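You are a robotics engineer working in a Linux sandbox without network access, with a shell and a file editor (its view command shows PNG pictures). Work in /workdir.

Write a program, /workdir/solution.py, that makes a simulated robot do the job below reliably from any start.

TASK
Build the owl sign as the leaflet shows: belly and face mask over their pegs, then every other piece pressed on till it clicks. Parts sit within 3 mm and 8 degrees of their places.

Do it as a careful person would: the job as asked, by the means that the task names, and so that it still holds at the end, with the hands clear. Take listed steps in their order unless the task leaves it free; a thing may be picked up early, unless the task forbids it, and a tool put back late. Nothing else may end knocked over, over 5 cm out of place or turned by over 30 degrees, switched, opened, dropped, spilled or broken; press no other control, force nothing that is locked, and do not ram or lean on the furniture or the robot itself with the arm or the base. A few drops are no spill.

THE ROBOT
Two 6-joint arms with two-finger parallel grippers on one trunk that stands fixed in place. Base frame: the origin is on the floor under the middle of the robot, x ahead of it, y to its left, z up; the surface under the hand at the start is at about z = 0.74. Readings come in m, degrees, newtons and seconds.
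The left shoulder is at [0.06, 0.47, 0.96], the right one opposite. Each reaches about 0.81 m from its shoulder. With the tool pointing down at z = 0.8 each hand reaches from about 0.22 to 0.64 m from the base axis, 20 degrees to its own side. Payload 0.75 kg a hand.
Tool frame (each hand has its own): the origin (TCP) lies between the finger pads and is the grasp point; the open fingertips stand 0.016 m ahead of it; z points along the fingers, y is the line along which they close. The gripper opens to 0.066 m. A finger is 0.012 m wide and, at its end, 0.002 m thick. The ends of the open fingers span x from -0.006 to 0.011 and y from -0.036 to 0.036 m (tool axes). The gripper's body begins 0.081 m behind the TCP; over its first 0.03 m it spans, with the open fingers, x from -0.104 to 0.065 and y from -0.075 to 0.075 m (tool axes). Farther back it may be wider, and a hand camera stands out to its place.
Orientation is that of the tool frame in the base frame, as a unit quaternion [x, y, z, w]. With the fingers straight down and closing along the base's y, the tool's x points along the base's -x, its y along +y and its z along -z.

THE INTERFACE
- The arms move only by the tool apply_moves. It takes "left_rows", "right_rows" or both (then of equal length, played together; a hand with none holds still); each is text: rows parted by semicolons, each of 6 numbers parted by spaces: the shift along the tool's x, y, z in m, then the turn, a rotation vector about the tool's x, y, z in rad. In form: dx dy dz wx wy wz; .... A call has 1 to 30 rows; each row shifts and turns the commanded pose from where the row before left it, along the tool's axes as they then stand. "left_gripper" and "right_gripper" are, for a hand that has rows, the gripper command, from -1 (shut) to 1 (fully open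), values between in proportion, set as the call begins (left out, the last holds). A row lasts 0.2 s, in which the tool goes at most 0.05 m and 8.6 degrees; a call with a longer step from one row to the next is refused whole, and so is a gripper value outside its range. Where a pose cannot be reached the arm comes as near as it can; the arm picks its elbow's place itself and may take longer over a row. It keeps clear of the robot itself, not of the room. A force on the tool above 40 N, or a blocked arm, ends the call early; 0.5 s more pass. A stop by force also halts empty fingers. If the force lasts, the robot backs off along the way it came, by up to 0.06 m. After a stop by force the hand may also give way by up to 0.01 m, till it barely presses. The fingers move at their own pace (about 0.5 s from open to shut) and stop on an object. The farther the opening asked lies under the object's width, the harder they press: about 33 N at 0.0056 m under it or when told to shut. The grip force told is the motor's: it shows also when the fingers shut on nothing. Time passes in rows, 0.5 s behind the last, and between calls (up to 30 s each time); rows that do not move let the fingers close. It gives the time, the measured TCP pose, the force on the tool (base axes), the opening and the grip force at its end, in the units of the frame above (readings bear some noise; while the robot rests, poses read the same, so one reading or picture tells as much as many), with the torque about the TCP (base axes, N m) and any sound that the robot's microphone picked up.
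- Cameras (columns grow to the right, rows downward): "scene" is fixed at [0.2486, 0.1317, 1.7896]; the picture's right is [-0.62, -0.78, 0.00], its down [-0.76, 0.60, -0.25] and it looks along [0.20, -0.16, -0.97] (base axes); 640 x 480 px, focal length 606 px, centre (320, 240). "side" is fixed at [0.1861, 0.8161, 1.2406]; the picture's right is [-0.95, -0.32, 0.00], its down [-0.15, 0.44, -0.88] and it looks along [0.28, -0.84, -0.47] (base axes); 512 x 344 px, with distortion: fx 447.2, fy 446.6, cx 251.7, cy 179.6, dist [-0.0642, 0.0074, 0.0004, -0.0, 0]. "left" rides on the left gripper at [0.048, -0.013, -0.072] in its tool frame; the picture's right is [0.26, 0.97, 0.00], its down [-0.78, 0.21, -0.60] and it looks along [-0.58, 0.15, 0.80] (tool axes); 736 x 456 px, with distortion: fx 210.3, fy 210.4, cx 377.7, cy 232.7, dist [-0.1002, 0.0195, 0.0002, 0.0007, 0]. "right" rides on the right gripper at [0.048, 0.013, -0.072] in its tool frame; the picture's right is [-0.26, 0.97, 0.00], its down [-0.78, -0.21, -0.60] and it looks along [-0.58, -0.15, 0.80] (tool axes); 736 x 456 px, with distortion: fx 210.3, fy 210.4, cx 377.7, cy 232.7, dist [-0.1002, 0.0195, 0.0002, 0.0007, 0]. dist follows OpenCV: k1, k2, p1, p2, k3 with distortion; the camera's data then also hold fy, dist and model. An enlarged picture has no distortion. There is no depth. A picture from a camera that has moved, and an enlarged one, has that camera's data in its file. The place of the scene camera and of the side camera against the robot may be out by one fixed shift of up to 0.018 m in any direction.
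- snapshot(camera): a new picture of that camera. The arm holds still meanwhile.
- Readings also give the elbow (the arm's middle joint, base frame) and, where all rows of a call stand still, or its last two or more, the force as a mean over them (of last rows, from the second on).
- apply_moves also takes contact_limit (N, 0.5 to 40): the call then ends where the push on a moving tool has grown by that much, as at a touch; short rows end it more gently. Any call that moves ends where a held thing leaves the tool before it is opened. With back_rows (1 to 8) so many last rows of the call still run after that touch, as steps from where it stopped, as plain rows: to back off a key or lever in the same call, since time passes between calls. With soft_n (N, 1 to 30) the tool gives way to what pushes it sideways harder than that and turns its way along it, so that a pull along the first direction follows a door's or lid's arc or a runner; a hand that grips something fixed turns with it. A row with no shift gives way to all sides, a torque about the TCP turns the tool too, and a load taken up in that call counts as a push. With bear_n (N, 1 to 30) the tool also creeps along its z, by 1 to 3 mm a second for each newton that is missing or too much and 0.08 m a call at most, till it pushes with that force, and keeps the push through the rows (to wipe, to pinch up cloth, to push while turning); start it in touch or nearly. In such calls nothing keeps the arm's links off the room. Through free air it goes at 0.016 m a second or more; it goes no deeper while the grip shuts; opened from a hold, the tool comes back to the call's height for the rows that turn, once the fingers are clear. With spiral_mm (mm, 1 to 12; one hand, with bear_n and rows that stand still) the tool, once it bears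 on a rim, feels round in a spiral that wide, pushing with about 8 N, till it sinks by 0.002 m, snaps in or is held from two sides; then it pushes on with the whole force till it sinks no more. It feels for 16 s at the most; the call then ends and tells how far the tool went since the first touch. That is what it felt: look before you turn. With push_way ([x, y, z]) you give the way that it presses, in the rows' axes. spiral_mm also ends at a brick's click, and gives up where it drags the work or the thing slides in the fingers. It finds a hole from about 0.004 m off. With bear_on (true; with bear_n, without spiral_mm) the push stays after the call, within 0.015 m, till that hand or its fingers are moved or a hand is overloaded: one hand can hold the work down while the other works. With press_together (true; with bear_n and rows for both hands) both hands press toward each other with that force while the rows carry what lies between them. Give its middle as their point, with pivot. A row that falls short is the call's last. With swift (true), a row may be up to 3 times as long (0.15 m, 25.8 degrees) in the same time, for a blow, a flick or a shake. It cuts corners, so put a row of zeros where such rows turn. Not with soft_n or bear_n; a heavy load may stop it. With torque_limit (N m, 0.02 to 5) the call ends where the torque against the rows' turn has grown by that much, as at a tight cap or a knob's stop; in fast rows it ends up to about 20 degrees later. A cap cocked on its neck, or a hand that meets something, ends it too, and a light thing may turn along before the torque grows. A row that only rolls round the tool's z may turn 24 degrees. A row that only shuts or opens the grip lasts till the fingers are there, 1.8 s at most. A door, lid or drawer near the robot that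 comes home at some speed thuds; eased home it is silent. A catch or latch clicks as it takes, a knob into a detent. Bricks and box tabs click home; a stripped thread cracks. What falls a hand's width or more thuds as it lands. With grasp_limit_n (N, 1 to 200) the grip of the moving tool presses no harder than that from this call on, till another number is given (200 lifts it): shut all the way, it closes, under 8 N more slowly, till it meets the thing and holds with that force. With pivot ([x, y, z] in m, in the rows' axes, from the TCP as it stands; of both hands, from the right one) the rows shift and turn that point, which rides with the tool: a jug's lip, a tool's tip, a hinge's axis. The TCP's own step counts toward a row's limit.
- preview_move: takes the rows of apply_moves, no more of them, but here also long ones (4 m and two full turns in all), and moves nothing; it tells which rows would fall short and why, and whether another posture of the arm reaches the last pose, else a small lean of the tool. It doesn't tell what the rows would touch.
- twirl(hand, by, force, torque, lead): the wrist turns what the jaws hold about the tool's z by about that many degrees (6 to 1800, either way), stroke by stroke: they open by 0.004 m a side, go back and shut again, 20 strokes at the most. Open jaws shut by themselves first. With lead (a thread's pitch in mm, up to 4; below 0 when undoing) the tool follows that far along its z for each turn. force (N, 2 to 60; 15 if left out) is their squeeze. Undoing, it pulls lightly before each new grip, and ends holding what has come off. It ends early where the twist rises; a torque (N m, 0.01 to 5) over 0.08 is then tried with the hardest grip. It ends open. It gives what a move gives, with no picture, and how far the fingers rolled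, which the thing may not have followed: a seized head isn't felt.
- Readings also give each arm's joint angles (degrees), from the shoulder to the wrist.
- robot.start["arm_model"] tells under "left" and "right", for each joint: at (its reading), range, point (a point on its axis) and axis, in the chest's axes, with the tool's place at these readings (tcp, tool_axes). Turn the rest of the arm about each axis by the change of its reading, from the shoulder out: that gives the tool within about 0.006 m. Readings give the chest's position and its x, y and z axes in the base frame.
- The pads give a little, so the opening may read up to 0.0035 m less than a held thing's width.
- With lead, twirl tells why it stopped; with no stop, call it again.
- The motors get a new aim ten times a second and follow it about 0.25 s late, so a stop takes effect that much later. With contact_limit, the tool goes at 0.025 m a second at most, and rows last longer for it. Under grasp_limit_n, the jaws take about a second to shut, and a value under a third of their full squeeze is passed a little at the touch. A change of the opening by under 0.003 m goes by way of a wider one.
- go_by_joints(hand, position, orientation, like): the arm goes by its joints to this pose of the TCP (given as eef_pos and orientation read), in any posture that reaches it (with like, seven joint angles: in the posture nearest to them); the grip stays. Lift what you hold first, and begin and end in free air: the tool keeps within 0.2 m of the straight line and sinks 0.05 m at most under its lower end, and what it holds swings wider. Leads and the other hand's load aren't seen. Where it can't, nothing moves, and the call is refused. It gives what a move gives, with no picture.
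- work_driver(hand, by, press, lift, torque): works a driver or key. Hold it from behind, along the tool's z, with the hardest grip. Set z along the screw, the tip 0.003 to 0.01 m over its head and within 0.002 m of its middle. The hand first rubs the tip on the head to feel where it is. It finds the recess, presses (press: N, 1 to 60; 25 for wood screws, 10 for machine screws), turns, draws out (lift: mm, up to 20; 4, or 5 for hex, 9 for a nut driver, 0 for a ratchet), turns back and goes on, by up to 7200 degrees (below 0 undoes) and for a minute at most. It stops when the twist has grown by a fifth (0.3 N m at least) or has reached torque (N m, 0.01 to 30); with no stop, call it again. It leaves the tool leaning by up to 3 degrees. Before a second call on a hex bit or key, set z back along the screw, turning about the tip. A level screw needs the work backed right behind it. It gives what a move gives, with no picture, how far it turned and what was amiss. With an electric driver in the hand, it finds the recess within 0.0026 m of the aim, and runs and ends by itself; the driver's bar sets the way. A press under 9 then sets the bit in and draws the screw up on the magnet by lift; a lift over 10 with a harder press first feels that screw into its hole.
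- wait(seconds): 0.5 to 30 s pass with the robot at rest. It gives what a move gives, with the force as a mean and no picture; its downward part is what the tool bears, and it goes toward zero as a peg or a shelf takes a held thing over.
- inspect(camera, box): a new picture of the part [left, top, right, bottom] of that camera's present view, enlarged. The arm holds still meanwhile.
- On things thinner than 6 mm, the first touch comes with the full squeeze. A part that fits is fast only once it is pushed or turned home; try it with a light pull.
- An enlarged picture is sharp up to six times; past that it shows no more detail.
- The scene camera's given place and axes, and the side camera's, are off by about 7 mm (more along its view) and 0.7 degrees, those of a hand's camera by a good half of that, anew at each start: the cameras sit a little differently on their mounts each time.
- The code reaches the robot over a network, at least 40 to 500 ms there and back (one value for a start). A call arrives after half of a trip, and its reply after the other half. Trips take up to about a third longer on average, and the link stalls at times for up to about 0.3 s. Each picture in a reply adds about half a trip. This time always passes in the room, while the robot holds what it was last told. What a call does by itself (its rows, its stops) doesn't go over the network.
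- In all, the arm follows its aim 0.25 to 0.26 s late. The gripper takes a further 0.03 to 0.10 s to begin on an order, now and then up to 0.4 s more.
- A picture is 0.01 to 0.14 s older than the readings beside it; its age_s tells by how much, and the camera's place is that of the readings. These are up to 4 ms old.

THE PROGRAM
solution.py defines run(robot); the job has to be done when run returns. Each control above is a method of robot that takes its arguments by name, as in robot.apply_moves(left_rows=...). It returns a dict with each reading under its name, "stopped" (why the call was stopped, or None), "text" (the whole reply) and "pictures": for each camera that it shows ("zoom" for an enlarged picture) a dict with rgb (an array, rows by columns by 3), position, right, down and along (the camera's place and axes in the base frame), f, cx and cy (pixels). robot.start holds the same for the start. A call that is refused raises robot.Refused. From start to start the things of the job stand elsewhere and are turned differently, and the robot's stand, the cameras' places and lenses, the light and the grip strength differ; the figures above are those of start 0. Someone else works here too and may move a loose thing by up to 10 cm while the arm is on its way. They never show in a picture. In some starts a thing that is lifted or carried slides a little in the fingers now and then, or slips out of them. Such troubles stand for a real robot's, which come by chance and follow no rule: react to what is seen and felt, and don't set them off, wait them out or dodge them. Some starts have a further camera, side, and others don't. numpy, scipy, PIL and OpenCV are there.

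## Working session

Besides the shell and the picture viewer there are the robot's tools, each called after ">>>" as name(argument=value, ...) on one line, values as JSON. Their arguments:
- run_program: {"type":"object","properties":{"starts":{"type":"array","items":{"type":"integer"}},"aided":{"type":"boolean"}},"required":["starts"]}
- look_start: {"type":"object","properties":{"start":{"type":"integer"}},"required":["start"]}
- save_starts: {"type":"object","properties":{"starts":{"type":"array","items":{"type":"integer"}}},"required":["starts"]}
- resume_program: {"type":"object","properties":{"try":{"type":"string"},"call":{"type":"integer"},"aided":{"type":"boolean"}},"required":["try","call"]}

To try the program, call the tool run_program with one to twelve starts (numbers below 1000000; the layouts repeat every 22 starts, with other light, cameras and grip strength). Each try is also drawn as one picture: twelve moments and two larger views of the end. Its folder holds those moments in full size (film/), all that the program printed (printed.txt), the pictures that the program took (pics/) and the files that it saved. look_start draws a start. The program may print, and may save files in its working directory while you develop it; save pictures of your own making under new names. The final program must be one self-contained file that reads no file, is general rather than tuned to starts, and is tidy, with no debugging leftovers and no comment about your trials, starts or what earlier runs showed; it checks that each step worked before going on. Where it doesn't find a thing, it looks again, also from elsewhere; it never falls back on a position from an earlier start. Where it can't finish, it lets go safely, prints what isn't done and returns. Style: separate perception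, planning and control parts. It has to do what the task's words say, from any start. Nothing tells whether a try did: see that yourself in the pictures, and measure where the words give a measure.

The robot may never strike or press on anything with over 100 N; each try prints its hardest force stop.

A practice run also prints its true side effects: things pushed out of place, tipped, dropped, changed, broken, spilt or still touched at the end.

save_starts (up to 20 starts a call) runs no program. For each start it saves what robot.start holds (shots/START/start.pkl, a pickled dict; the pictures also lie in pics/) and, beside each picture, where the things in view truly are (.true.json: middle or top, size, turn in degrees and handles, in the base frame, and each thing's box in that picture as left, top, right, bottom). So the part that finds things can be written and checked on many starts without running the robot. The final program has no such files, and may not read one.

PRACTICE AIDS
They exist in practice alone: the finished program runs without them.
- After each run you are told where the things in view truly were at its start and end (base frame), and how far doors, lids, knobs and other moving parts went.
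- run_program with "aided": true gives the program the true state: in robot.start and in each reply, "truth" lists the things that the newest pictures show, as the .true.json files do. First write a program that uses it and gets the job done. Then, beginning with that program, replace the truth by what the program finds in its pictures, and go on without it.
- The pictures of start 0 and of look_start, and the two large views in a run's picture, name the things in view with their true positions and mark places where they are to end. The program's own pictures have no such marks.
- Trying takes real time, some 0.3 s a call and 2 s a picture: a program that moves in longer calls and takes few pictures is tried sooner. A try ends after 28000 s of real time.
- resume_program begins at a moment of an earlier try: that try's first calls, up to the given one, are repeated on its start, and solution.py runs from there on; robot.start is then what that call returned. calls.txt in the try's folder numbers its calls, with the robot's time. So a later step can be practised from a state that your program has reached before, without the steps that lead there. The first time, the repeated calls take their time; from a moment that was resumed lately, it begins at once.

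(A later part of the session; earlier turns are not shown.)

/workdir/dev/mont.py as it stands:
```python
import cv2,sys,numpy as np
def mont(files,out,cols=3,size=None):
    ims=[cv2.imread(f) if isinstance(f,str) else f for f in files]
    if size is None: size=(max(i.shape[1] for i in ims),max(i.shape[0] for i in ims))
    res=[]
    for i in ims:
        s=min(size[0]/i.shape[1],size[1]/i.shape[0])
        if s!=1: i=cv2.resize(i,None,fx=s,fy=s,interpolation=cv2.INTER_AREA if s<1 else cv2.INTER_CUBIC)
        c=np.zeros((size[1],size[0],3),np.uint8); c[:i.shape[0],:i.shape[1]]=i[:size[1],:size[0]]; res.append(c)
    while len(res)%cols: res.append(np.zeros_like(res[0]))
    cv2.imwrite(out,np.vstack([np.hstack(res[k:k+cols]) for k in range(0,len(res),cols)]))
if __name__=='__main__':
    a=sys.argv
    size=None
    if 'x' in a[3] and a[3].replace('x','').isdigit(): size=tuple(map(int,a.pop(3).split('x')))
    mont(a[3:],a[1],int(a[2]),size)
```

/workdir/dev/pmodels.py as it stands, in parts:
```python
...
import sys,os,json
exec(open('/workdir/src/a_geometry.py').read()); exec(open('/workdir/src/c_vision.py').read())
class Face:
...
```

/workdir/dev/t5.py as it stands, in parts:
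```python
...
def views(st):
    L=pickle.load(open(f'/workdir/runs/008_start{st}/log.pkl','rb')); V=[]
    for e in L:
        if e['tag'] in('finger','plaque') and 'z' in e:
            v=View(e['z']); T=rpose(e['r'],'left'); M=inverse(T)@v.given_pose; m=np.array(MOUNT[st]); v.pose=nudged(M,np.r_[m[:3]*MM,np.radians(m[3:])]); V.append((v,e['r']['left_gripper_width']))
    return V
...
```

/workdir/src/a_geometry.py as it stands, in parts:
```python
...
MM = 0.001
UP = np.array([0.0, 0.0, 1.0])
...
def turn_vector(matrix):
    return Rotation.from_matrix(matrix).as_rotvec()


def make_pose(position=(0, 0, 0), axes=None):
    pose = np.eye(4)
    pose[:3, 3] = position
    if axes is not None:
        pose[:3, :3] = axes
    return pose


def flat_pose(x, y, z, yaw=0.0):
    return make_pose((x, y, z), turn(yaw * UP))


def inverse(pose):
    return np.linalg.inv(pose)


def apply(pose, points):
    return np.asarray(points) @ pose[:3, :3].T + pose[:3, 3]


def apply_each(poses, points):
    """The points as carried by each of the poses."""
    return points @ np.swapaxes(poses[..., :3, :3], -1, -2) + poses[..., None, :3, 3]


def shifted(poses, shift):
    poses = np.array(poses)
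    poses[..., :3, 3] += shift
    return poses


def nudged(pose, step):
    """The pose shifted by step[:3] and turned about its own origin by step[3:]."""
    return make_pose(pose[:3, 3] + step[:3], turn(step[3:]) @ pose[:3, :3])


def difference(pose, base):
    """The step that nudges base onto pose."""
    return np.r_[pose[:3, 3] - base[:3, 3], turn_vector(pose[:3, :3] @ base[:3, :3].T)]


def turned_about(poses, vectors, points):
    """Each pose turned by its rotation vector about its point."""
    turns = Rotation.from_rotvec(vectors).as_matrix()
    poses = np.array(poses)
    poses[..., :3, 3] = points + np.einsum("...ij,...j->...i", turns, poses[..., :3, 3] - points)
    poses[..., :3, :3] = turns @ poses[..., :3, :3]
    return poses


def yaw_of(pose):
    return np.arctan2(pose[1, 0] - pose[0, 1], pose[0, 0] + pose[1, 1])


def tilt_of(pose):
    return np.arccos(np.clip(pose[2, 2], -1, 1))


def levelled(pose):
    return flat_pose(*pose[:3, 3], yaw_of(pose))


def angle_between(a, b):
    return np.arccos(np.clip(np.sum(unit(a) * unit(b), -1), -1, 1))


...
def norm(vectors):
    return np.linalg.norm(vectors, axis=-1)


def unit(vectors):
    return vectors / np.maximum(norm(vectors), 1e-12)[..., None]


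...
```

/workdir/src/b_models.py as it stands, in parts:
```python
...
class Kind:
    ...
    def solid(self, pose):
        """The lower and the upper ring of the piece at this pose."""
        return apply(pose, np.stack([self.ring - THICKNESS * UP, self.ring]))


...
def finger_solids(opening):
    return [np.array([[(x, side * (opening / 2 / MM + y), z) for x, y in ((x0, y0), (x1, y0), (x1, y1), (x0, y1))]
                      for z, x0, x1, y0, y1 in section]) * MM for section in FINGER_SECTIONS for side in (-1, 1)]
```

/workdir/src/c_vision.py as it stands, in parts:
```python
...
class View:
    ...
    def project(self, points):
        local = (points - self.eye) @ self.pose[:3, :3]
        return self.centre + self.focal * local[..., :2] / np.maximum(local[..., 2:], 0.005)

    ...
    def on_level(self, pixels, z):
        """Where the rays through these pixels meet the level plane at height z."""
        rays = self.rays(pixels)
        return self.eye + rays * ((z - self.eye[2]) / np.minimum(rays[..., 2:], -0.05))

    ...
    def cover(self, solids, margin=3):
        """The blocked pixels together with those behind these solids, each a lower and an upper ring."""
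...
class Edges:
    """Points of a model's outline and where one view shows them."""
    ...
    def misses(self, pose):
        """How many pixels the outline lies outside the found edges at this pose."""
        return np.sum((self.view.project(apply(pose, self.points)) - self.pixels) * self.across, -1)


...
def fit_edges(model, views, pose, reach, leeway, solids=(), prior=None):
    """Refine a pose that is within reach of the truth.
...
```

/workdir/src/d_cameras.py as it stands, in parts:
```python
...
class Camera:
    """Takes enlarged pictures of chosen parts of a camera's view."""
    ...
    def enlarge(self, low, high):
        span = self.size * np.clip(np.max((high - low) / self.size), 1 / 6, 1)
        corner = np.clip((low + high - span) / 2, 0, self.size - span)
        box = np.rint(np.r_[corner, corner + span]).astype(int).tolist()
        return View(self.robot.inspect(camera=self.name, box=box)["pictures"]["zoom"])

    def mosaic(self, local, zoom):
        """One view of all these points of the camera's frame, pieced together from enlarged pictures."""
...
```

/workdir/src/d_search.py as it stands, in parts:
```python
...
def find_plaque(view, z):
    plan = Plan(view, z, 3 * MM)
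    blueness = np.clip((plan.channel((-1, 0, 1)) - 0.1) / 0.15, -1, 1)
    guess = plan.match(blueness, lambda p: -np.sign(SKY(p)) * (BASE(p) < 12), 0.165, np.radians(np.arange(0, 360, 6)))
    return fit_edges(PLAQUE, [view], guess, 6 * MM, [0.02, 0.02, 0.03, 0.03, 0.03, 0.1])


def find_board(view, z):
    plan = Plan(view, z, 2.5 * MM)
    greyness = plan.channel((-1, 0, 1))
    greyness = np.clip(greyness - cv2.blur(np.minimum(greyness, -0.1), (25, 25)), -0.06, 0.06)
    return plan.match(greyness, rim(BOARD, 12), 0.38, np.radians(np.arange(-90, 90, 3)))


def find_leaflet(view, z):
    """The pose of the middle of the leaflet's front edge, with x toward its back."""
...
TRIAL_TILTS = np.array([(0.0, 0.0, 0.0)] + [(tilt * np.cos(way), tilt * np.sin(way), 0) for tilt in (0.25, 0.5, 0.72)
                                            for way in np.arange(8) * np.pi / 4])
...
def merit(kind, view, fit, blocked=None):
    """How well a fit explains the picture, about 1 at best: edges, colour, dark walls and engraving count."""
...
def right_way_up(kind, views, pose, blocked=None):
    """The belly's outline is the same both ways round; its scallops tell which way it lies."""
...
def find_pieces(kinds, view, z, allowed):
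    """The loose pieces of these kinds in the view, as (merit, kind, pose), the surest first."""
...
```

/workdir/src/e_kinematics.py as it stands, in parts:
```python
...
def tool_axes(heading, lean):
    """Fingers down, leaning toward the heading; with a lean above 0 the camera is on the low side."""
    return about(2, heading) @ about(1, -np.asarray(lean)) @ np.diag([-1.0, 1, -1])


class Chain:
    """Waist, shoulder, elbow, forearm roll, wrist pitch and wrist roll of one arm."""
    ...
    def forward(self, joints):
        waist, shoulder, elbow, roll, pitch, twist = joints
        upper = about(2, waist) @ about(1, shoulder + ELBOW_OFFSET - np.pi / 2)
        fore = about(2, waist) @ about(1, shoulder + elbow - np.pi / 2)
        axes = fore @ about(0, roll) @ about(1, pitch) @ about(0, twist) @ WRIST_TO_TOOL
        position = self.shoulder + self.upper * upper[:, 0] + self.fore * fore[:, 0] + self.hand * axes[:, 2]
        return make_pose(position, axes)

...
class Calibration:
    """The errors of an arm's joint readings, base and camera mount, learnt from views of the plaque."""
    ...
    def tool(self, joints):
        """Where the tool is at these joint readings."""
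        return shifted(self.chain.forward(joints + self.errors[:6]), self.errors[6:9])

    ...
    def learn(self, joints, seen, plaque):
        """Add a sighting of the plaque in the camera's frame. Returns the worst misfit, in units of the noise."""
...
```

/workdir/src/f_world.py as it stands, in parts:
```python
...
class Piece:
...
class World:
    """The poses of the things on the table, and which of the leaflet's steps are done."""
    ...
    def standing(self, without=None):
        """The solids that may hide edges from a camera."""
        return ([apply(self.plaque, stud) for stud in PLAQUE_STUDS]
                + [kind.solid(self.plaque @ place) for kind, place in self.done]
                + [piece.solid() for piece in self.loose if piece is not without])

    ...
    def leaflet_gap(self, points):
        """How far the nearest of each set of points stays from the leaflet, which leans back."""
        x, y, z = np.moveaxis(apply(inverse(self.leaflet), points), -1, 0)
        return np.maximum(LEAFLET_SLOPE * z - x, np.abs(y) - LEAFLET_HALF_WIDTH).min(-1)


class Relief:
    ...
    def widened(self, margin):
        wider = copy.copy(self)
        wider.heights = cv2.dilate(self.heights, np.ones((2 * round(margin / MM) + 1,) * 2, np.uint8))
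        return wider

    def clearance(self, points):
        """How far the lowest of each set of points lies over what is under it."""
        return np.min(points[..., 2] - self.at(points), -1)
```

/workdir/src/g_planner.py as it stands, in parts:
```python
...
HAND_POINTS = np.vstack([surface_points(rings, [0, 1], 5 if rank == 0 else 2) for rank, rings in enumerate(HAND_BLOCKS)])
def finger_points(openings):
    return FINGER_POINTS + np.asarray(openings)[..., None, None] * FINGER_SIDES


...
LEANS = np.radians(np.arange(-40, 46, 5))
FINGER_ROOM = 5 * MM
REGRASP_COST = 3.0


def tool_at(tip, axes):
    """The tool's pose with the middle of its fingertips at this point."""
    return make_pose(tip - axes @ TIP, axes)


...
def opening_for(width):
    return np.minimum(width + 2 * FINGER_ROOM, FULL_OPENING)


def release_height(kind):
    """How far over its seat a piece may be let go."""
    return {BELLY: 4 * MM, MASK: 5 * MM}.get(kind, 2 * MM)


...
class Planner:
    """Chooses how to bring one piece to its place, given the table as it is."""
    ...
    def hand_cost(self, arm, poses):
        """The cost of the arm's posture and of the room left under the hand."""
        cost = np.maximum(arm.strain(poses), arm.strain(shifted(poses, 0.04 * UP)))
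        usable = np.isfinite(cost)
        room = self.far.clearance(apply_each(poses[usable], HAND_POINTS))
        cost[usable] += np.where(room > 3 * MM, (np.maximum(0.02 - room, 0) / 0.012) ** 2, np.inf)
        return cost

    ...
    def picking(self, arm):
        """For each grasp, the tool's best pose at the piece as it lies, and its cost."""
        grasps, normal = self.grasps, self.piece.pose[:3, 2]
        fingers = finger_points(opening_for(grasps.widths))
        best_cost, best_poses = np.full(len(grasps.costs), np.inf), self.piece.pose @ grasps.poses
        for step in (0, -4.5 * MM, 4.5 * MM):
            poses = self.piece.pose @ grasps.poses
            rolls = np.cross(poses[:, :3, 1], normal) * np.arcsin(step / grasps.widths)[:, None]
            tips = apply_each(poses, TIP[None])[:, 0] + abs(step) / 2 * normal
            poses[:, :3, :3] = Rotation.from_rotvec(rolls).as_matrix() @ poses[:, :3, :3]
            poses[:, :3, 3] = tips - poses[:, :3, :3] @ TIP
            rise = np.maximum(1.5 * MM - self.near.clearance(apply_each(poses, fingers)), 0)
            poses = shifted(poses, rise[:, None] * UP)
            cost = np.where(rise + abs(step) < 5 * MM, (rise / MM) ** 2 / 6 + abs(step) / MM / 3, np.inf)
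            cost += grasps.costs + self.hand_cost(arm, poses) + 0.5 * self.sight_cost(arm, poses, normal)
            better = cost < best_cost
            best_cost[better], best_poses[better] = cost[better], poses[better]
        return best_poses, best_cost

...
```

```bash
cd /workdir && python3 - <<'E'
s=open('src/g_planner.py').read()
s=s.replace('''        room = self.far.clearance(apply_each(poses[usable], HAND_POINTS))
''','''        hand = apply_each(poses[usable], HAND_POINTS)
        room = np.minimum(self.far.clearance(hand), self.world.leaflet_gap(hand) - 0.01)
''')
s=s.replace('''            poses[:, :3, :3] = Rotation.from_rotvec(rolls).as_matrix() @ poses[:, :3, :3]
            poses[:, :3, 3] = tips - poses[:, :3, :3] @ TIP
''','''            poses = shifted(turned_about(poses, rolls, apply_each(poses, TIP[None])[:, 0]), abs(step) / 2 * normal)
''').replace('''            tips = apply_each(poses, TIP[None])[:, 0] + abs(step) / 2 * normal
''','')
s+='''

def tools_at(point, leans):
    """Poses with the fingertips at the point, for all headings and these leans."""
    headings, leans = np.meshgrid(np.arange(24) * np.pi / 12, leans)
    return np.array([tool_at(point, axes) for axes in tool_axes(headings.ravel(), leans.ravel())])


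def calibration_poses(world, arm, count):
    """Poses that view the plaque with the wrist in very different postures."""
    poses = tools_at(world.plaque[:3, 3], np.radians(np.arange(-30, 31, 10)))
    poses = shifted(poses, -0.095 * poses[:, :3, 2])
    poses = np.concatenate([shifted(poses, step * unit(arm.chain.shoulder - poses[0, :3, 3]) * (1, 1, 0))
                            for step in (0, 0.04, 0.08)])
    eyes = (poses @ arm.mount)[:, :3, 3] - world.plaque[:3, 3]
    cost = arm.strain(poses) + 3 * angle_between(eyes, UP) ** 2 + 20 * np.maximum(0.12 - eyes[:, 2], 0)
    cost += np.repeat([0, 0.4, 1.0], len(poses) // 3)
    cost[world.leaflet_gap(apply_each(poses, HAND_POINTS)) < 0.04] = np.inf
    wrists = arm.calibration.joints(poses)[:, 3:] * (1.5, 2.5, 1)
    chosen = [np.argmin(cost)]
    while len(chosen) < count:
        novelty = norm(wrists[:, None] - wrists[chosen]).min(1)
        chosen.append(np.argmin(cost - 3 * novelty))
    return poses[sorted(chosen, key=lambda index: abs(wrists[index, 2] - wrists[chosen[0], 2]))]


def pressing_pose(world, arms, point):
    """The arm and pose for pressing on this point with the shut fingertips, as upright as can be."""
    relief = world.relief().widened(8 * MM)
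    poses = tools_at(point, LEANS)
    hand = apply_each(poses, HAND_POINTS)
    room = np.minimum(relief.clearance(hand), world.leaflet_gap(hand) - 0.01)
    cost = np.where(room > 8 * MM, (angle_between(poses[:, :3, 2], -UP) / 0.35) ** 2, np.inf)
    costs = [cost + np.maximum(arm.strain(poses), arm.strain(shifted(poses, 0.04 * UP))) + arm.is_parked
             for arm in arms]
    arm, index = np.unravel_index(np.argmin(costs), np.shape(costs))
    return arms[arm], poses[index]


def travel_path(world, arm, goal, load=None):
    """Poses from the tool's to the goal that pass over everything, keeping a held piece as level as can be."""
    start, end = arm.joints, arm.calibration.joints(goal)
    count = 3 + int(np.abs(end - start).max() / np.radians(5))
    shares = np.linspace(0, 1, count)[:, None]
    sweep = np.array([arm.calibration.tool(joints) for joints in start + shares * (end - start)])
    points = np.vstack([finger_points(arm.opening), HAND_POINTS])
    righting = np.zeros((count, 3))
    if load is not None:
        points = np.vstack([points, apply(load.pose, load.kind.ring[::3] - THICKNESS * UP)])
        normals = (sweep @ load.pose)[:, :3, 2]
        righting = np.cross(normals, unit(normals[0] + shares * (normals[-1] - normals[0])))
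    relief = world.relief().widened(0.018)
    inward = unit((arm.chain.shoulder - sweep[:, :3, 3]) * (1, 1, 0)) * np.sin(np.pi * shares) ** 0.7
    options = []
    for levelling, pull in itertools.product((1, 0.5, 0) if load else (0,), (0, 0.03, 0.07, 0.12)):
        poses = shifted(turned_about(sweep, levelling * righting, sweep[:, :3, 3]), pull * inward)
        lift = maximum_filter1d(np.maximum(TRAVEL_ROOM - relief.clearance(apply_each(poses, points)), 0), 3)
        poses = shifted(poses, lift[:, None] * UP)
        gap = world.leaflet_gap(apply_each(poses, points))
        jump = np.abs(np.diff(arm.calibration.joints(poses), axis=0)).max()
        cost = (np.minimum(arm.strain(poses), 30).mean() + 10 * pull + 300 * np.maximum(0.03 - gap, 0).mean()
                + 10 * (1 - levelling) * norm(righting).max() + 100 * (jump > 0.6))
        options.append((cost, poses))
    return [*min(options, key=lambda option: option[0])[1], goal]
'''
s=s.replace("REGRASP_COST = 3.0\n","TRAVEL_ROOM = 20 * MM\nREGRASP_COST = 3.0\n")
open('src/g_planner.py','w').write(s)
E
cat > src/h_arm.py <<'E'


# ----------------------------------------------------------------------------
# Control: one arm
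# ----------------------------------------------------------------------------

class Setback(Exception):
    """A step did not go as planned; it can be tried again."""


class Arm:
    """Moves the tool to poses of the room, making up for false readings and for the joints' sag and friction."""

    # A joint rests at its aim plus SAG, less PLAY if it has been rising and plus PLAY if it has been falling.
    SAG = np.radians([0, 0.5, -0.2, 0, 0.3, 0])
    PLAY = np.radians([0.16, 0.75, 0.4, 0.2, 0.33, 0.2])
    REVERSAL = np.radians(0.05)

    def __init__(self, robot, side):
        self.robot, self.side = robot, side
        self.chain = Chain(robot.start["arm_model"][side], robot.start["chest position"])
        self.camera = Camera(robot, side)
        self.read(robot.start)
        self.calibration = Calibration(self.chain,
                                       inverse(self.chain.forward(self.joints)) @ self.camera.lens.given_pose)
        self.aim, self.way, self.is_touching = self.joints, np.zeros(6), False
        self.is_parked = False

    def read(self, reply):
        axes = Rotation.from_quat(reply[f"{self.side}_orientation"]).as_matrix()
        self.joints = self.chain.joints(make_pose(reply[f"{self.side}_eef_pos"], axes))
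        self.opening = reply[f"{self.side}_gripper_width"]
        self.force = np.array(reply[f"{self.side}_ft_force"])

    @property
    def pose(self):
        return self.calibration.tool(self.joints)

    @property
    def mount(self):
        return self.calibration.mount

    def strain(self, poses):
        return self.chain.strain(self.calibration.joints(poses))

    def look(self, points):
        """An enlarged picture of these points, with the fingers blocked out."""
        pixels = self.camera.pixels(apply(inverse(self.pose @ self.mount), points))
        view = self.camera.enlarge(pixels.min(0), pixels.max(0))
        self.joints = self.chain.joints(view.given_pose @ inverse(self.calibration.given_mount))
        view.pose = self.pose @ self.mount
        fingers = [apply(self.pose, rings) for rings in finger_solids(self.opening)]
        view.blocked = view.cover(fingers, margin=2 + int(0.015 * view.focal[0]))
        return view

    def play(self, steps, opening=None, **options):
        """Send rows, each a change of pose in the tool's axes."""
        rows = ";".join(" ".join(f"{value:.6f}" for value in (*step[:3, 3], *turn_vector(step[:3, :3])))
                        for step in steps)
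        if opening is not None:
            options[f"{self.side}_gripper"] = float(np.clip(2 * opening / FULL_OPENING - 1, -1, 1))
        reply = self.robot.apply_moves(**{f"{self.side}_rows": rows}, **options)
        self.read(reply)
        return reply

    def follow(self, poses, pace, opening=None, touching=False):
        """Go through the poses, by at most pace a row. Returns the last reply."""
        lag = np.clip(self.joints - self.aim, self.SAG - 2.2 * self.PLAY, self.SAG + 2.2 * self.PLAY)
        if not self.is_touching:
            self.aim = self.joints - lag
        elif touching:
            lag = self.joints - self.aim
        offset = -lag - self.PLAY * self.way
        path = self.calibration.joints(subdivided([self.pose, *poses], pace))
        aims = [self.aim]
        for before, joints in zip(path, path[1:]):
            self.way = np.clip(self.way + (joints - before) / self.REVERSAL, -1, 1)
            aims.append(joints + offset + self.PLAY * self.way)
        commands = subdivided([self.chain.forward(joints) for joints in aims], 0.045, 0.14)
        steps = inverse(commands[:-1]) @ commands[1:]
        self.aim, self.is_touching, self.is_parked = aims[-1], touching, False
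        for first in range(0, len(steps), 30):
            reply = self.play(steps[first:first + 30], opening)
            if reply["stopped"]:
                self.forget_aim()
                raise Setback(f"the {self.side} arm was stopped: {reply['stopped']}")
        return reply

    def forget_aim(self):
        """After a stop or a press the robot aims anew from where the arm is."""
        self.aim, self.way, self.is_touching = self.joints - self.SAG, np.zeros(6), False

    def miss(self, pose):
        step = difference(self.pose, pose)
        return max(norm(step[:3]), 0.06 * norm(step[3:]))

    def settle(self, pose, tolerance, pace=8 * MM, opening=None, tries=8):
        """Go to the pose and correct until the tool is within the tolerance. Returns whether it is."""
        for _ in range(tries):
            if opening is None and self.miss(pose) < tolerance:
                break
            self.follow([pose], pace, opening)
            opening = None
        return self.miss(pose) < tolerance

    def grip(self, opening, rows=4):
        return self.play([np.eye(4)] * rows, opening)

    def bear(self, force, rows):
        """Press straight down with this force while the rows last."""
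        way = np.round(-self.pose[2, :3], 4).tolist()
        reply = self.play([np.eye(4)] * rows, bear_n=force, push_way=way)
        self.forget_aim()
        return reply
E
python3 - <<'E'
s=open('/workdir/src/a_geometry.py').read()
s=s.replace('''def turned_about(''','''def subdivided(poses, shift, angle=0.11):
    """The poses with more between them, so that no step is longer than shift or turns by more than angle."""
    finer = [poses[0]]
    for before, after in zip(poses, poses[1:]):
        step = difference(after, before)
        count = 1 + int(max(norm(step[:3]) / shift, norm(step[3:]) / angle))
        finer += [nudged(before, step * (k + 1) / count) for k in range(count)]
    return np.array(finer)


def turned_about(''')
open('/workdir/src/a_geometry.py','w').write(s)
s=open('/workdir/src/d_search.py').read()
s+='''

def refine_piece(kind, views, guess, solids, reach):
    """The merit and pose of the best fit near a guess whose tilt may be wrong."""
    middle = apply(guess, kind.middle)
    level = shifted(levelled(guess), middle - apply(levelled(guess), kind.middle))
    starts = [guess, level] + [turned_about(level, tilt, middle) for tilt in TRIAL_TILTS[9:17]]
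    blocked = views[-1].cover(solids)
    best, pose = -np.inf, guess
    for rank, start in enumerate(starts):
        if rank < 2 or best < 0.85:
            fit = fit_edges(kind.model, views, start, reach, [0.01, 0.01, 0.006, 0.2, 0.2, 0.3], solids)
            fit.pose = right_way_up(kind, views[-1:], fit.pose, blocked)
            score = merit(kind, views[-1], fit, blocked) - 0.05 * tilt_of(fit.pose)
            if score > best:
                best, pose = score, fit.pose
    return best, pose


def refine_plaque(view, guess, solids, doubt):
    """The best fit of the plaque near a guess that may be off by as much as doubt."""
    best = Fit(guess)
    for x, y in sorted(itertools.product((0, -1, 1), repeat=2), key=norm):
        if best.support < 0.75:
            start = shifted(guess, (doubt * x, doubt * y, 0))
            move = start @ inverse(guess)
            fit = fit_edges(PLAQUE, [view], start, max(0.7 * doubt, 3 * MM), np.repeat([2 * doubt, 8 * doubt], 3),
                            [apply(move, rings) for rings in solids])
            move = fit.pose @ inverse(guess)
            fit = fit_edges(PLAQUE, [view], fit.pose, 2 * MM, np.repeat([0.01, 0.05], 3),
                            [apply(move, rings) for rings in solids])
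            best = max(best, fit, key=lambda one: one.support)
    return best
'''
open('/workdir/src/d_search.py','w').write(s)
E
cat > src/i_task.py <<'E'


# ----------------------------------------------------------------------------
# The job
# ----------------------------------------------------------------------------

PLAQUE_TOP = 0.759
LOOK_HEIGHT = 45 * MM


class Builder:
    def __init__(self, robot):
        self.arms = [Arm(robot, side) for side in ("left", "right")]
        self.scene = Camera(robot, "scene")
        self.scene_pose = None
        self.world = None

    def park(self, arm):
        if not arm.is_parked:
            goal = make_pose((0.25, np.copysign(0.53, arm.chain.shoulder[1]), 1.02), tool_axes(0.0, 0.0))
            arm.follow(travel_path(self.world, arm, goal) if self.world else [goal], 0.04, FULL_OPENING)
            arm.is_parked = True

    def travel(self, arm, goal, load=None, opening=None):
        for other in self.arms:
            if other is not arm:
                self.park(other)
        *over, last = travel_path(self.world, arm, goal, load)
        arm.follow(over, 0.02 if load else 0.03, opening)
        arm.settle(last, 3 * MM, 0.015, tries=2)

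    def survey(self):
        for arm in self.arms:
            self.park(arm)
        corners = np.array([(x, y, 0.75) for x in (0.2, 0.8) for y in (-0.52, 0.52)])
        view = self.scene.mosaic(apply(inverse(self.scene.lens.given_pose), corners), 2.2)
        if self.world is None:
            plaque = find_plaque(view, PLAQUE_TOP).pose
            level = flat_pose(*view.on_level(view.project(plaque[:3, 3]), PLAQUE_TOP), yaw_of(plaque))
            self.scene_pose = view.pose = level @ inverse(plaque) @ view.pose
            board = find_board(view, PLAQUE_TOP - THICKNESS)
            self.world = World(level, board, find_leaflet(view, board[2, 3] - BOARD_THICKNESS))
        view.pose = self.scene_pose
        world = self.world

        def allowed(point):
            return (BASE(apply(inverse(world.plaque), point)[:2] / MM) > 0
                    and LEAFLET(apply(inverse(world.leaflet), point)[:2] / MM) > 0)
        wanted = [kind for kind, _ in STEPS[len(world.done):]]
        world.loose = []
        for _, kind, pose in find_pieces(set(wanted), view, PLAQUE_TOP - 3 * MM, allowed):
            if kind in wanted:
                wanted.remove(kind)
                world.loose.append(Piece(kind, pose))

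    def see_plaque(self, arm, doubt, solids=()):
        view = arm.look(apply(self.world.plaque, PLAQUE_LAYERS[0][1] * 1.1))
        view.blocked = view.cover(solids, margin=6)
        return view, refine_plaque(view, self.world.plaque, self.world.standing(), doubt)

    def calibrate(self, arm):
        for rank, pose in enumerate(calibration_poses(self.world, arm, 5)):
            self.travel(arm, pose)
            view, fit = self.see_plaque(arm, (12 if rank == 0 else 7) * MM)
            if fit.support > 0.5:
                arm.calibration.learn(arm.joints, inverse(view.pose) @ fit.pose, self.world.plaque)

    def see_piece(self, arm, piece):
        view = arm.look(piece.middle + (piece.kind.radius + 0.015) * np.vstack([np.eye(3)[:2], -np.eye(3)[:2]]))
        score, pose = refine_piece(piece.kind, [view], piece.pose, self.world.standing(piece), 5 * MM)
        if score < 0.5:
            raise Setback(f"the {piece.kind.name} is not where it was")
        piece.pose = pose

    def see_load(self, arm, load):
        kind = load.kind
        view = arm.look(apply(arm.pose @ load.pose, kind.middle + (kind.ring - kind.middle) * (1 + 0.008 / kind.radius)))
        fit = fit_edges(kind.model, [view], arm.pose @ load.pose, 4 * MM, [0.004, 0.004, 0.003, 0.1, 0.1, 0.2])
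        load.pose = inverse(arm.pose) @ fit.pose
        return fit

    def take(self, piece, place):
        pick = None
        for _ in range(3):
            seen_from = pick
            pick = Planner(self.world, self.arms, piece, place).pick(pick)
            if pick.arm is None:
                raise Setback(f"no grasp of the {piece.kind.name} is within reach")
            if seen_from and seen_from.arm is pick.arm and pick.arm.miss(shifted(pick.pose, LOOK_HEIGHT * UP)) < 0.025:
                break
            self.travel(pick.arm, shifted(pick.pose, LOOK_HEIGHT * UP), opening=FULL_OPENING)
            self.see_piece(pick.arm, piece)
        arm = pick.arm
        closing = pick.pose[:3, 1]
        back = unit(UP - closing[2] * closing)
        arm.settle(shifted(pick.pose, 16 * MM * back), 1.5 * MM, opening=opening_for(pick.width))
        arm.settle(pick.pose, MM, 4 * MM, tries=4)
        arm.grip(0.0, 5)
        self.world.loose.remove(piece)
        load = Piece(piece.kind, inverse(arm.pose) @ piece.pose)
        if abs(arm.opening - pick.width) > 7 * MM:
            raise Setback(f"the fingers missed the {piece.kind.name}")
        arm.follow([shifted(arm.pose, 30 * MM * UP)], 6 * MM)
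        self.see_load(arm, load)
        return arm, load

    def hover(self, arm, load, place):
        kind = load.kind
        pegs = (18 if kind is MASK else 8) * MM
        over = lambda height: shifted(self.world.plaque @ place @ inverse(load.pose), height * UP)
        self.travel(arm, over(pegs + 0.02), load)
        self.see_load(arm, load)
        view, fit = self.see_plaque(arm, 4 * MM, [kind.solid(arm.pose @ load.pose)])
        self.world.plaque = fit.pose
        arm.settle(over(pegs + 6 * MM), MM)
        arm.settle(over(pegs + 1.5 * MM), 0.6 * MM, 2 * MM)
        return over
E
cat > dev/debug.py <<'E'


# ---- dev hooks -------------------------------------------------------------
import pickle, sys, time, os
np.set_printoptions(precision=1, suppress=True, linewidth=200)
LOGF = open('out.txt', 'w'); DUMP = []; NOW = {'t': 0, 'n': 0, 'truth': None}
def L(*a): LOGF.write(f"{NOW['n']:4d} {NOW['t']:6.1f} " + ' '.join(str(x) for x in a) + '\n'); LOGF.flush()
def dd(a, b):
    d = difference(a, b); return np.r_[d[:3] * 1e3, np.degrees(d[3:])]
def callers(skip=2, n=3):
    f = sys._getframe(skip); names = []
    while f and len(names) < n:
        if not f.f_code.co_name.startswith(('<', 'w_')): names.append(f.f_code.co_name)
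        f = f.f_back
    return '<'.join(names)
class Spy:
    def __init__(s, robot): s.__dict__['r'] = robot
    def __getattr__(s, name):
        f = getattr(s.r, name)
        if not callable(f) or name == 'Refused': return f
        def w_call(**k):
            r = f(**k); NOW['n'] += 1; NOW['t'] = r.get('time', NOW['t']); NOW['truth'] = r.get('truth', NOW['truth'])
            extra = [l for l in r['text'].split('\n') if not l.startswith(('left_', 'right_', 'time', 'chest')) and 'joints allow' not in l]
            if name == 'apply_moves' and extra: L('  TEXT', extra, r['stopped'])
            return r
        return w_call
def wrap(owner, name):
    def deco(g):
        old = getattr(owner, name) if owner else globals()[name]
        def w_new(*a, **k): return g(old, *a, **k)
        if owner: setattr(owner, name, w_new)
        else: globals()[name] = w_new
    return deco
@wrap(Arm, 'follow')
def w_follow(old, arm, poses, *a, **k):
    try: return old(arm, poses, *a, **k)
    finally: L(' mv', arm.side[0], callers(), 'p', arm.pose[:3, 3] * 1e3, 'err', dd(arm.pose, poses[-1]), 'F', arm.force, f'w {arm.opening*1e3:.1f}')
@wrap(Arm, 'grip')
def w_grip(old, arm, *a, **k):
    r = old(arm, *a, **k); L(' grip', arm.side[0], callers(), 'p', arm.pose[:3, 3] * 1e3, 'F', arm.force, f'w {arm.opening*1e3:.1f}', r[arm.side + '_grip_force']); return r
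@wrap(Arm, 'bear')
def w_bear(old, arm, *a, **k):
    p = arm.pose; r = old(arm, *a, **k); L(' bear', a, 'moved', dd(arm.pose, p), 'p', arm.pose[:3, 3] * 1e3, 'F', arm.force); return r
def overlay(tag, view, model, pose, solids=(), guess=None):
    im = view.rgb.astype(np.uint8)[:, :, ::-1].copy(); blocked = view.cover(solids)
    cv2.drawContours(im, cv2.findContours(blocked, cv2.RETR_LIST, cv2.CHAIN_APPROX_NONE)[0], -1, (255, 255, 0), 1)
    e = Edges(view, blocked, model, pose, .001)
    if len(e.index):
        for p, a, b, s in zip(view.project(apply(pose, e.points)), e.misses(pose), e.strength, e.scale):
            cv2.circle(im, tuple(np.rint(p * 16).astype(int).tolist()), 20, (0, 255, 0) if abs(a) < max(1, .00025 * s) and b > .3 else (0, 0, 255), -1, cv2.LINE_AA, 4)
    cv2.putText(im, f"{NOW['n']} {tag}", (4, 18), 0, .6, (255, 0, 255), 2)
    name = f"o{NOW['n']:04d}_{tag.split()[0]}"
    cv2.imwrite(name + '.jpg', im, [cv2.IMWRITE_JPEG_QUALITY, 80])
    d = dict(view.__dict__); d['rgb'] = cv2.imencode('.png', view.rgb.astype(np.uint8))[1]; d['blocked'] = cv2.imencode('.png', view.blocked)[1]
    DUMP.append(dict(n=NOW['n'], tag=tag, view=d, pose=pose, guess=guess, solids=[np.float32(s) for s in solids], truth=NOW['truth']))
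@wrap(None, 'refine_plaque')
def w_rp(old, view, guess, solids, doubt):
    t = time.process_time(); f = old(view, guess, solids, doubt); move = f.pose @ inverse(guess)
    L('plaque', callers(), f'sup {f.support:.2f} n {f.count} e {f.error:.2f}', 'moved', dd(f.pose, guess), f'{time.process_time()-t:.1f}s')
    overlay('plaque', view, PLAQUE, f.pose, [apply(move, s) for s in solids], guess); return f
@wrap(None, 'refine_piece')
def w_rq(old, kind, views, guess, solids, reach):
    t = time.process_time(); m, p = old(kind, views, guess, solids, reach)
    L('piece', kind.name, callers(), f'merit {m:.2f}', 'moved', dd(p, guess), 'at', p[:3, 3] * 1e3, f'tilt {np.degrees(tilt_of(p)):.1f} {time.process_time()-t:.1f}s')
    overlay('piece ' + kind.name, views[-1], kind.model, p, solids, guess); return m, p
@wrap(Calibration, 'learn')
def w_learn(old, c, *a):
    r = old(c, *a); L('learn', f'{r:.1f}', np.degrees(c.errors[:6]), c.errors[6:12] * 1e3, np.degrees(c.errors[12:])); return r
@wrap(Planner, 'pick')
def w_pick(old, p, *a):
    t = time.process_time(); b = old(p, *a)
    L('pick', p.kind.name, f'cost {b.cost:.1f}', *((b.arm.side, 'q', np.degrees(b.arm.calibration.joints(b.pose)).round(), 'tip', apply(inverse(p.piece.pose) @ b.pose, TIP) * 1e3, f'lean {np.degrees(np.arcsin(-b.pose[2,0])):.0f} w {b.width*1e3:.1f}') if b.arm else ()), f'{time.process_time()-t:.1f}s'); return b
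@wrap(Builder, 'see_load')
def w_load(old, b, arm, load):
    before = arm.pose @ load.pose; views = []; look = arm.look
    arm.look = lambda p: views.append(look(p)) or views[-1]
    try: f = old(b, arm, load)
    finally: del arm.look
    L('load', load.kind.name, f'sup {f.support:.2f} n {f.count} e {f.error:.2f}', 'moved', dd(f.pose, before), f'tilt {np.degrees(tilt_of(f.pose)):.1f}', 'tip', apply(inverse(load.pose), TIP) * 1e3)
    overlay('load ' + load.kind.name, views[-1], load.kind.model, f.pose, guess=before); return f
@wrap(Builder, 'survey')
def w_survey(old, b, *a, **k):
    r = old(b, *a, **k); w = b.world
    L('survey', 'plaque', w.plaque[:3, 3] * 1e3, f'{np.degrees(yaw_of(w.plaque)):.1f}', *[f'{p.kind.name} {p.middle*1e3} t{np.degrees(tilt_of(p.pose)):.0f};' for p in w.loose]); return r
_run = run
def run(robot):
    try: _run(Spy(robot))
    except BaseException:
        import traceback; L(traceback.format_exc()); raise
    finally: pickle.dump(DUMP, open('dump.pkl', 'wb'))
E
cat > dev/build.sh <<'E'
#!/bin/bash
# build.sh [extra files...] : solution.py = src + extras
cd /workdir; cat src/*.py "$@" > solution.py; python3 -c "import ast;ast.parse(open('solution.py').read())" && wc -l solution.py
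E
chmod +x dev/build.sh
cat > dev/exp7.py <<'E'


def run(robot):
    b = Builder(robot); b.survey()
    for arm in b.arms: b.calibrate(arm)
    for kind, place in STEPS[:4]:
        piece = [p for p in b.world.loose if p.kind is kind][0]
        arm, load = b.take(piece, place)
        over = b.hover(arm, load, place)
        arm.follow([over(release_height(kind))], 1.5 * MM, touching=True)
        if kind is RIGHT_WING:
            for f in (4, 8, 12, 18, 25): arm.bear(f, 10)
        arm.grip(arm.opening + 5 * MM)
        arm.follow([shifted(arm.pose, 0.04 * UP)], 5 * MM)
        pc = Piece(kind, b.world.plaque @ place); b.see_piece(arm, pc); L('seat', dd(inverse(b.world.plaque) @ pc.pose, place))
        if kind is LEFT_WING:
            arm, pose = pressing_pose(b.world, b.arms, apply(b.world.plaque @ place, kind.sockets.mean(0) + THICKNESS * UP))
            b.world.done.append((kind, place))
            b.travel(arm, shifted(pose, 0.025 * UP), opening=0.0)
            arm.settle(shifted(pose, 0.01 * UP), MM)
            for f in (4, 8, 12, 18, 25): arm.bear(f, 10)
            arm.follow([shifted(arm.pose, 0.04 * UP)], 5 * MM, FULL_OPENING); b.world.done.pop()
            b.see_piece(arm, pc); L('seat', dd(inverse(b.world.plaque) @ pc.pose, place))
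        b.world.done.append((kind, place))
E
dev/build.sh dev/exp7.py dev/debug.py
```

```text
1552 solution.py
```

>>> run_program(starts=[7], aided=true)

```text
start 7: the program crashed; ended at 156 s after 62 calls; force stops 0; side effects: none; picture: runs/012_start7/film.png
truly, at the start (base frame, m): owl plaque middle [0.521, 0.009, 0.764], turned -5.0 degrees; owl belly middle [0.299, 0.039, 0.745], turned 119.0 degrees; owl face mask middle [0.625, 0.323, 0.754], turned -22.0 degrees; owl branch middle [0.495, -0.306, 0.754], turned 84.0 degrees; owl right wing middle [0.282, -0.107, 0.745], turned -166.0 degrees; owl left wing middle [0.441, 0.215, 0.754], turned 11.0 degrees; owl beak middle [0.432, -0.368, 0.745], turned -160.0 degrees; owl eye middle [0.554, -0.191, 0.754], turned 76.0 degrees; owl eye middle [0.366, -0.32, 0.754], turned 167.0 degrees; owl moon middle [0.519, 0.316, 0.754], turned 35.0 degrees; beige work board middle [0.496, 0.01, 0.744], turned -90.0 degrees
truly, at the end (base frame, m): owl plaque middle [0.521, 0.009, 0.764], turned -5.0 degrees; owl belly middle [0.299, 0.039, 0.745], turned 119.0 degrees; owl face mask middle [0.625, 0.323, 0.754], turned -22.0 degrees; owl branch middle [0.495, -0.306, 0.754], turned 84.0 degrees; owl right wing middle [0.282, -0.107, 0.745], turned -166.0 degrees; owl left wing middle [0.441, 0.215, 0.754], turned 11.0 degrees; owl beak middle [0.432, -0.368, 0.745], turned -160.0 degrees; owl eye middle [0.554, -0.191, 0.754], turned 76.0 degrees; owl eye middle [0.366, -0.32, 0.754], turned 167.0 degrees; owl moon middle [0.519, 0.316, 0.754], turned 35.0 degrees; beige work board middle [0.496, 0.01, 0.744], turned -90.0 degrees
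Traceback (most recent call last):
  File "solution.py", line 1549, in run
    try: _run(Spy(robot))
         ~~~~^^^^^^^^^^^^
  File "solution.py", line 1446, in run
    arm, load = b.take(piece, place)
                ~~~~~~^^^^^^^^^^^^^^
  File "solution.py", line 1423, in take
    raise Setback(f"the fingers missed the {piece.kind.name}")
<run_path>.Setback: the fingers missed the belly
```

```bash
cd /workdir/runs/012_start7 && cut -c1-220 out.txt | grep -v "follow<travel\|mv . travel" | head -80; ls; wc -l /workdir/src/*; python3 ../../dev/mont.py ../../view/a.png 4 490x304 o*.jpg
```

```text
   1    2.9  mv l park<survey<run p [ 247.   528.5 1018.7] err [-3.  -1.5 -1.3 -1.  -0.2 -0.1] F [-0.8  1.  -1.2] w 66.0
   2    5.3  mv r park<survey<run p [ 249. -529. 1019.] err [-1.   1.  -1.   0.6 -0.3 -0.2] F [ 2.  -0.8  1.2] w 66.0
   6    5.3 survey plaque [527.6  -3.3 759. ] -4.5 belly [306.6  24.8 746. ] t0; right wing [ 288.6 -120.1  754. ] t1; left wing [447.8 203.5 752.1] t3; moon [529.8 304.5 753.5] t2; eye [ 564.8 -204.8  752.1] t1; eye [ 3
  10   28.5  mv l settle<travel<calibrate p [492.5  17.6 856.7] err [ 0.3  0.5 -5.6  0.3  0.3  0.3] F [ 4.7 -5.1 -0.4] w 66.0
  11   29.5  mv l settle<travel<calibrate p [492.4  17.2 862.4] err [ 0.2  0.1  0.1 -0.1  0.1 -0. ] F [ 3.9 -4.3 -1.2] w 66.0
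  12   29.5 plaque see_plaque<calibrate<run sup 0.99 n 734 e 0.15 moved [-16.3  10.6   3.1  -3.6   3.4  -0.3] 0.6s
  12   29.5 learn 1.4 [-0.3  0.1 -0.   5.4  0.6 -1.6] [  1.7 -25.5  -4.9   0.5   0.9   0.3] [ 0.1  0.  -0. ]
  15   40.1 plaque see_plaque<calibrate<run sup 0.97 n 625 e 0.17 moved [ 4.5 -0.4  1.6 -0.5 -0.4  0. ] 0.2s
  15   40.1 learn 1.4 [-0.7  0.2  0.1  5.5  0.7 -2.1] [  3.2 -24.4  -2.7   1.3  -0.9   0.6] [ 0.   0.3 -0. ]
  17   44.9 plaque see_plaque<calibrate<run sup 0.98 n 685 e 0.17 moved [-0.3 -0.7  0.5  0.1  0.1 -0. ] 0.2s
  17   44.9 learn 1.4 [-0.8 -0.1  0.3  5.6  0.8 -2.2] [  3.8 -23.6  -3.8   1.6  -0.4   1.9] [ 0.   0.2 -0. ]
  19   50.0 plaque see_plaque<calibrate<run sup 0.96 n 709 e 0.17 moved [ 1.  -0.5  0.7 -0.1  0.1  0.1] 0.2s
  19   50.0 learn 1.4 [-0.7  0.2  0.1  5.5  0.7 -2.1] [  2.  -23.4  -1.6   2.1  -0.1   2.9] [ 0.   0.2 -0. ]
  22   61.4  mv l settle<travel<calibrate p [506.8  32.6 862.5] err [-0.3  0.6  0.2  0.1  0.3 -0.1] F [ 0.5 -1.1 -1.9] w 66.0
  23   61.4 plaque see_plaque<calibrate<run sup 0.99 n 731 e 0.13 moved [-0.4  0.3 -0.4 -0.1 -0.1  0. ] 0.2s
  23   61.4 learn 1.4 [-0.7  0.3 -0.   5.5  0.8 -2.1] [  2.4 -23.   -0.9   2.3  -0.2   3. ] [ 0.   0.2 -0. ]
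  25   71.9  mv l park<travel<calibrate p [ 249.2  529.8 1020.9] err [-0.8 -0.2  0.9 -0.3 -1.3 -0.5] F [ 2.3  0.8 -0.3] w 66.0
  28   82.1  mv r settle<travel<calibrate p [510.  -42.2 858.5] err [ 2.8 -3.6 -3.8 -0.   0.5 -0.5] F [ 4.9  4.7 -1.4] w 66.0
  29   83.1  mv r settle<travel<calibrate p [505.6 -38.  861.9] err [-1.6  0.6 -0.4 -0.2 -0.1  0. ] F [ 3.7  4.7 -0.6] w 66.0
  30   83.1 plaque see_plaque<calibrate<run sup 0.96 n 672 e 0.22 moved [-4.5 18.7  0.3 -0.8 -3.   1. ] 0.5s
  30   83.1 learn 0.8 [-0.9  0.   0.   2.6  1.7 -0.2] [ 11.8 -15.2   0.9  -0.2   0.7  -0.2] [ 0.1 -0.  -0. ]
  32   88.6 plaque see_plaque<calibrate<run sup 0.98 n 546 e 0.18 moved [-2.5 -0.3  1.4  0.2  0.3  0. ] 0.2s
  32   88.6 learn 0.7 [-0.7 -0.  -0.1  2.5  1.5 -0. ] [ 12.1 -14.5  -0.7  -1.9   1.8  -0.6] [ 0.2 -0.2 -0. ]
  34   97.1  mv r settle<travel<calibrate p [500.4 -28.9 862.6] err [-2.3 -0.8 -1.7 -0.1  0.4  0.2] F [ 3.1  4.2 -1.3] w 66.0
  35   97.1 plaque see_plaque<calibrate<run sup 0.99 n 700 e 0.22 moved [ 0.7 -0.1 -0.1 -0.   0.  -0.1] 0.2s
  35   97.1 learn 0.8 [-0.6  0.  -0.   2.5  1.4  0. ] [ 12.3 -15.2  -0.   -1.7   2.   -0.8] [ 0.2 -0.2 -0. ]
  37  105.4  mv r settle<travel<calibrate p [418.5 -27.4 849.6] err [ 0.4 -0.6 -4.1 -0.1 -0.2  0.1] F [ 4.4  5.9 -0.9] w 66.0
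  38  106.4  mv r settle<travel<calibrate p [417.3 -26.7 854.5] err [-0.8  0.   0.9 -0.2  0.3  0.1] F [ 0.5  0.8 -0.8] w 66.0
  39  106.4 plaque see_plaque<calibrate<run sup 0.92 n 649 e 0.27 moved [-0.7  1.  -0.1  0.1  0.3 -0. ] 0.2s
  39  106.4 learn 1.3 [-0.5 -0.  -0.   2.4  1.5  0.2] [ 13.3 -16.6   0.3  -2.    2.1   0.2] [ 0.1 -0.1 -0. ]
  41  111.7 plaque see_plaque<calibrate<run sup 0.99 n 679 e 0.22 moved [-0.   0.   0.2  0.1 -0.1 -0. ] 0.2s
  41  111.7 learn 1.6 [-0.5 -0.  -0.   2.4  1.5  0.2] [ 13.3 -16.4   0.3  -1.9   2.    0.1] [ 0.1 -0.2 -0. ]
  41  111.7 pick belly cost 6.4 left q [-73.  53.  71.  27.  74.  54.] tip [-0.   0.  -1.6] lean -35 w 52.7 0.4s
  44  127.7  mv r park<travel<take p [ 247.1 -527.9 1021.7] err [-2.9  2.1  1.7  0.4 -1.7  0. ] F [ 1.7 -1.4  1. ] w 66.0
  46  137.9   TEXT ["left hand out of reach, approached as far as the arm can: row 13 (row 13: the arm would meet the robot's body; short by 0.011 m and 2.0 degrees)"] None
  47  139.0   TEXT ["left hand out of reach, approached as far as the arm can: row 1 (row 1: the arm would meet the robot's body; short by 0.013 m and 1.0 degrees)"] None
  47  139.0  mv l settle<travel<take p [308.6  25.2 804.5] err [10.8  8.   3.7 -0.5 -0.3  1.5] F [0.3 3.1 3.4] w 66.0
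  48  140.0   TEXT ["left hand out of reach, approached as far as the arm can: row 1 (row 1: the arm would meet the robot's body; short by 0.014 m and 2.0 degrees)"] None
  48  140.0  mv l settle<travel<take p [308.6  25.1 804.5] err [10.8  7.9  3.7 -0.4 -0.4  1.5] F [0.5 3.6 3.6] w 66.0
  49  140.0 piece belly see_piece<take<run merit 1.27 moved [-1.6 -2.9  4.5 -0.1  0.   0.5] at [305.   21.8 750.5] tilt 0.3 0.1s
  49  140.0 pick belly cost 5.6 left q [-73.  54.  69.  27.  75.  54.] tip [-0.  -0.  -3.7] lean -35 w 52.7 0.2s
  50  142.4   TEXT ["left hand out of reach, approached as far as the arm can: row 1 (row 1: the arm would meet the robot's body; short by 0.008 m and 1.0 degrees)"] None
  50  142.4  mv l settle<take<run p [308.7  25.  804.4] err [12.5 10.7 30.2 -0.3 -0.5  1. ] F [0.7 2.6 4.3] w 63.0
  51  143.4   TEXT ["left hand out of reach, approached as far as the arm can: row 1 (row 1: the arm would meet the robot's body; short by 0.007 m and 0.0 degrees)"] None
  51  143.4  mv l settle<take<run p [308.7  24.9 804.4] err [12.5 10.6 30.2 -0.3 -0.5  1. ] F [1.7 3.  4.2] w 63.0
  52  144.4   TEXT ["left hand out of reach, approached as far as the arm can: row 1 (row 1: the arm would meet the robot's body; short by 0.007 m and 0.0 degrees)"] None
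  52  144.4  mv l settle<take<run p [308.8  24.9 804.3] err [12.6 10.6 30.1 -0.3 -0.5  1. ] F [0.3 3.  4.1] w 63.0
  53  145.4   TEXT ["left hand out of reach, approached as far as the arm can: row 1 (row 1: the arm would meet the robot's body; short by 0.007 m and 0.0 degrees)"] None
  53  145.4  mv l settle<take<run p [308.9  24.8 804.2] err [12.7 10.5 30.  -0.3 -0.5  1. ] F [1.  3.3 5.6] w 63.0
  54  146.4   TEXT ["left hand out of reach, approached as far as the arm can: row 1 (row 1: the arm would meet the robot's body; short by 0.007 m and 0.0 degrees)"] None
  54  146.4  mv l settle<take<run p [308.9  24.8 804.2] err [12.7 10.5 30.  -0.3 -0.5  1. ] F [0.7 3.6 4.5] w 63.0
  55  147.4   TEXT ["left hand out of reach, approached as far as the arm can: row 1 (row 1: the arm would meet the robot's body; short by 0.007 m and 0.0 degrees)"] None
  55  147.4  mv l settle<take<run p [308.9  24.7 804.1] err [12.7 10.4 29.9 -0.3 -0.5  1. ] F [0.8 3.8 4.1] w 63.0
  56  148.4   TEXT ["left hand out of reach, approached as far as the arm can: row 1 (row 1: the arm would meet the robot's body; short by 0.007 m and 0.0 degrees)"] None
  56  148.4  mv l settle<take<run p [309.   24.7 804.1] err [12.8 10.4 29.9 -0.3 -0.5  1. ] F [1.7 3.5 4.5] w 63.0
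  57  149.3   TEXT ["left hand out of reach, approached as far as the arm can: row 1 (row 1: the arm would meet the robot's body; short by 0.007 m and 0.0 degrees)"] None
  57  149.3  mv l settle<take<run p [309.   24.6 804.1] err [12.8 10.4 29.9 -0.3 -0.4  1.1] F [1.2 3.3 3.8] w 63.0
  58  150.4   TEXT ["left hand out of reach, approached as far as the arm can: row 1 (row 1: the arm would meet the robot's body; short by 0.003 m and 0.0 degrees)"] None
  58  150.4  mv l settle<take<run p [309.   24.6 804. ] err [12.8 10.4 45.8 -0.3 -0.4  1. ] F [0.1 3.2 3.6] w 63.0
  59  151.4   TEXT ["left hand out of reach, approached as far as the arm can: row 1 (row 1: the arm would meet the robot's body; short by 0.004 m and 0.0 degrees)"] None
  59  151.4  mv l settle<take<run p [309.1  24.5 804. ] err [12.9 10.3 45.8 -0.3 -0.4  1.1] F [1.1 3.5 3.6] w 63.0
  60  152.3   TEXT ["left hand out of reach, approached as far as the arm can: row 1 (row 1: the arm would meet the robot's body; short by 0.004 m and 0.0 degrees)"] None
  60  152.3  mv l settle<take<run p [309.1  24.5 804. ] err [12.9 10.3 45.8 -0.3 -0.4  1.1] F [1.5 3.  4.3] w 63.0
  61  153.3   TEXT ["left hand out of reach, approached as far as the arm can: row 1 (row 1: the arm would meet the robot's body; short by 0.004 m and 0.0 degrees)"] None
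  61  153.3  mv l settle<take<run p [309.1  24.4 803.9] err [12.9 10.2 45.7 -0.4 -0.4  1. ] F [1.3 3.  4.2] w 63.0
  62  155.5  grip l take<run<run p [309.1  24.3 803.8] F [1.  3.  4.9] w 0.0 20.3
  62  155.5 Traceback (most recent call last):
  File "solution.py", line 1549, in run
    try: _run(Spy(robot))
         ~~~~^^^^^^^^^^^^
  File "solution.py", line 1446, in run
    arm, load = b.take(piece, place)
                ~~~~~~^^^^^^^^^^^^^^
  File "solution.py", line 1423, in take
    raise Setback(f"the fingers missed the {piece.kind.name}")
<run_path>.Setback: the fingers missed the belly

calls.txt
dump.pkl
film
film.png
o0012_plaque.jpg
o0015_plaque.jpg
o0017_plaque.jpg
o0019_plaque.jpg
o0023_plaque.jpg
o0030_plaque.jpg
o0032_plaque.jpg
o0035_plaque.jpg
o0039_plaque.jpg
o0041_plaque.jpg
o0049_piece.jpg
out.txt
pics
printed.txt
solution.py
  203 /workdir/src/a_geometry.py
  131 /workdir/src/b_models.py
  178 /workdir/src/c_vision.py
   49 /workdir/src/d_cameras.py
  225 /workdir/src/d_search.py
   98 /workdir/src/e_kinematics.py
   77 /workdir/src/f_world.py
  246 /workdir/src/g_planner.py
  114 /workdir/src/h_arm.py
  117 /workdir/src/i_task.py
 1438 total
```

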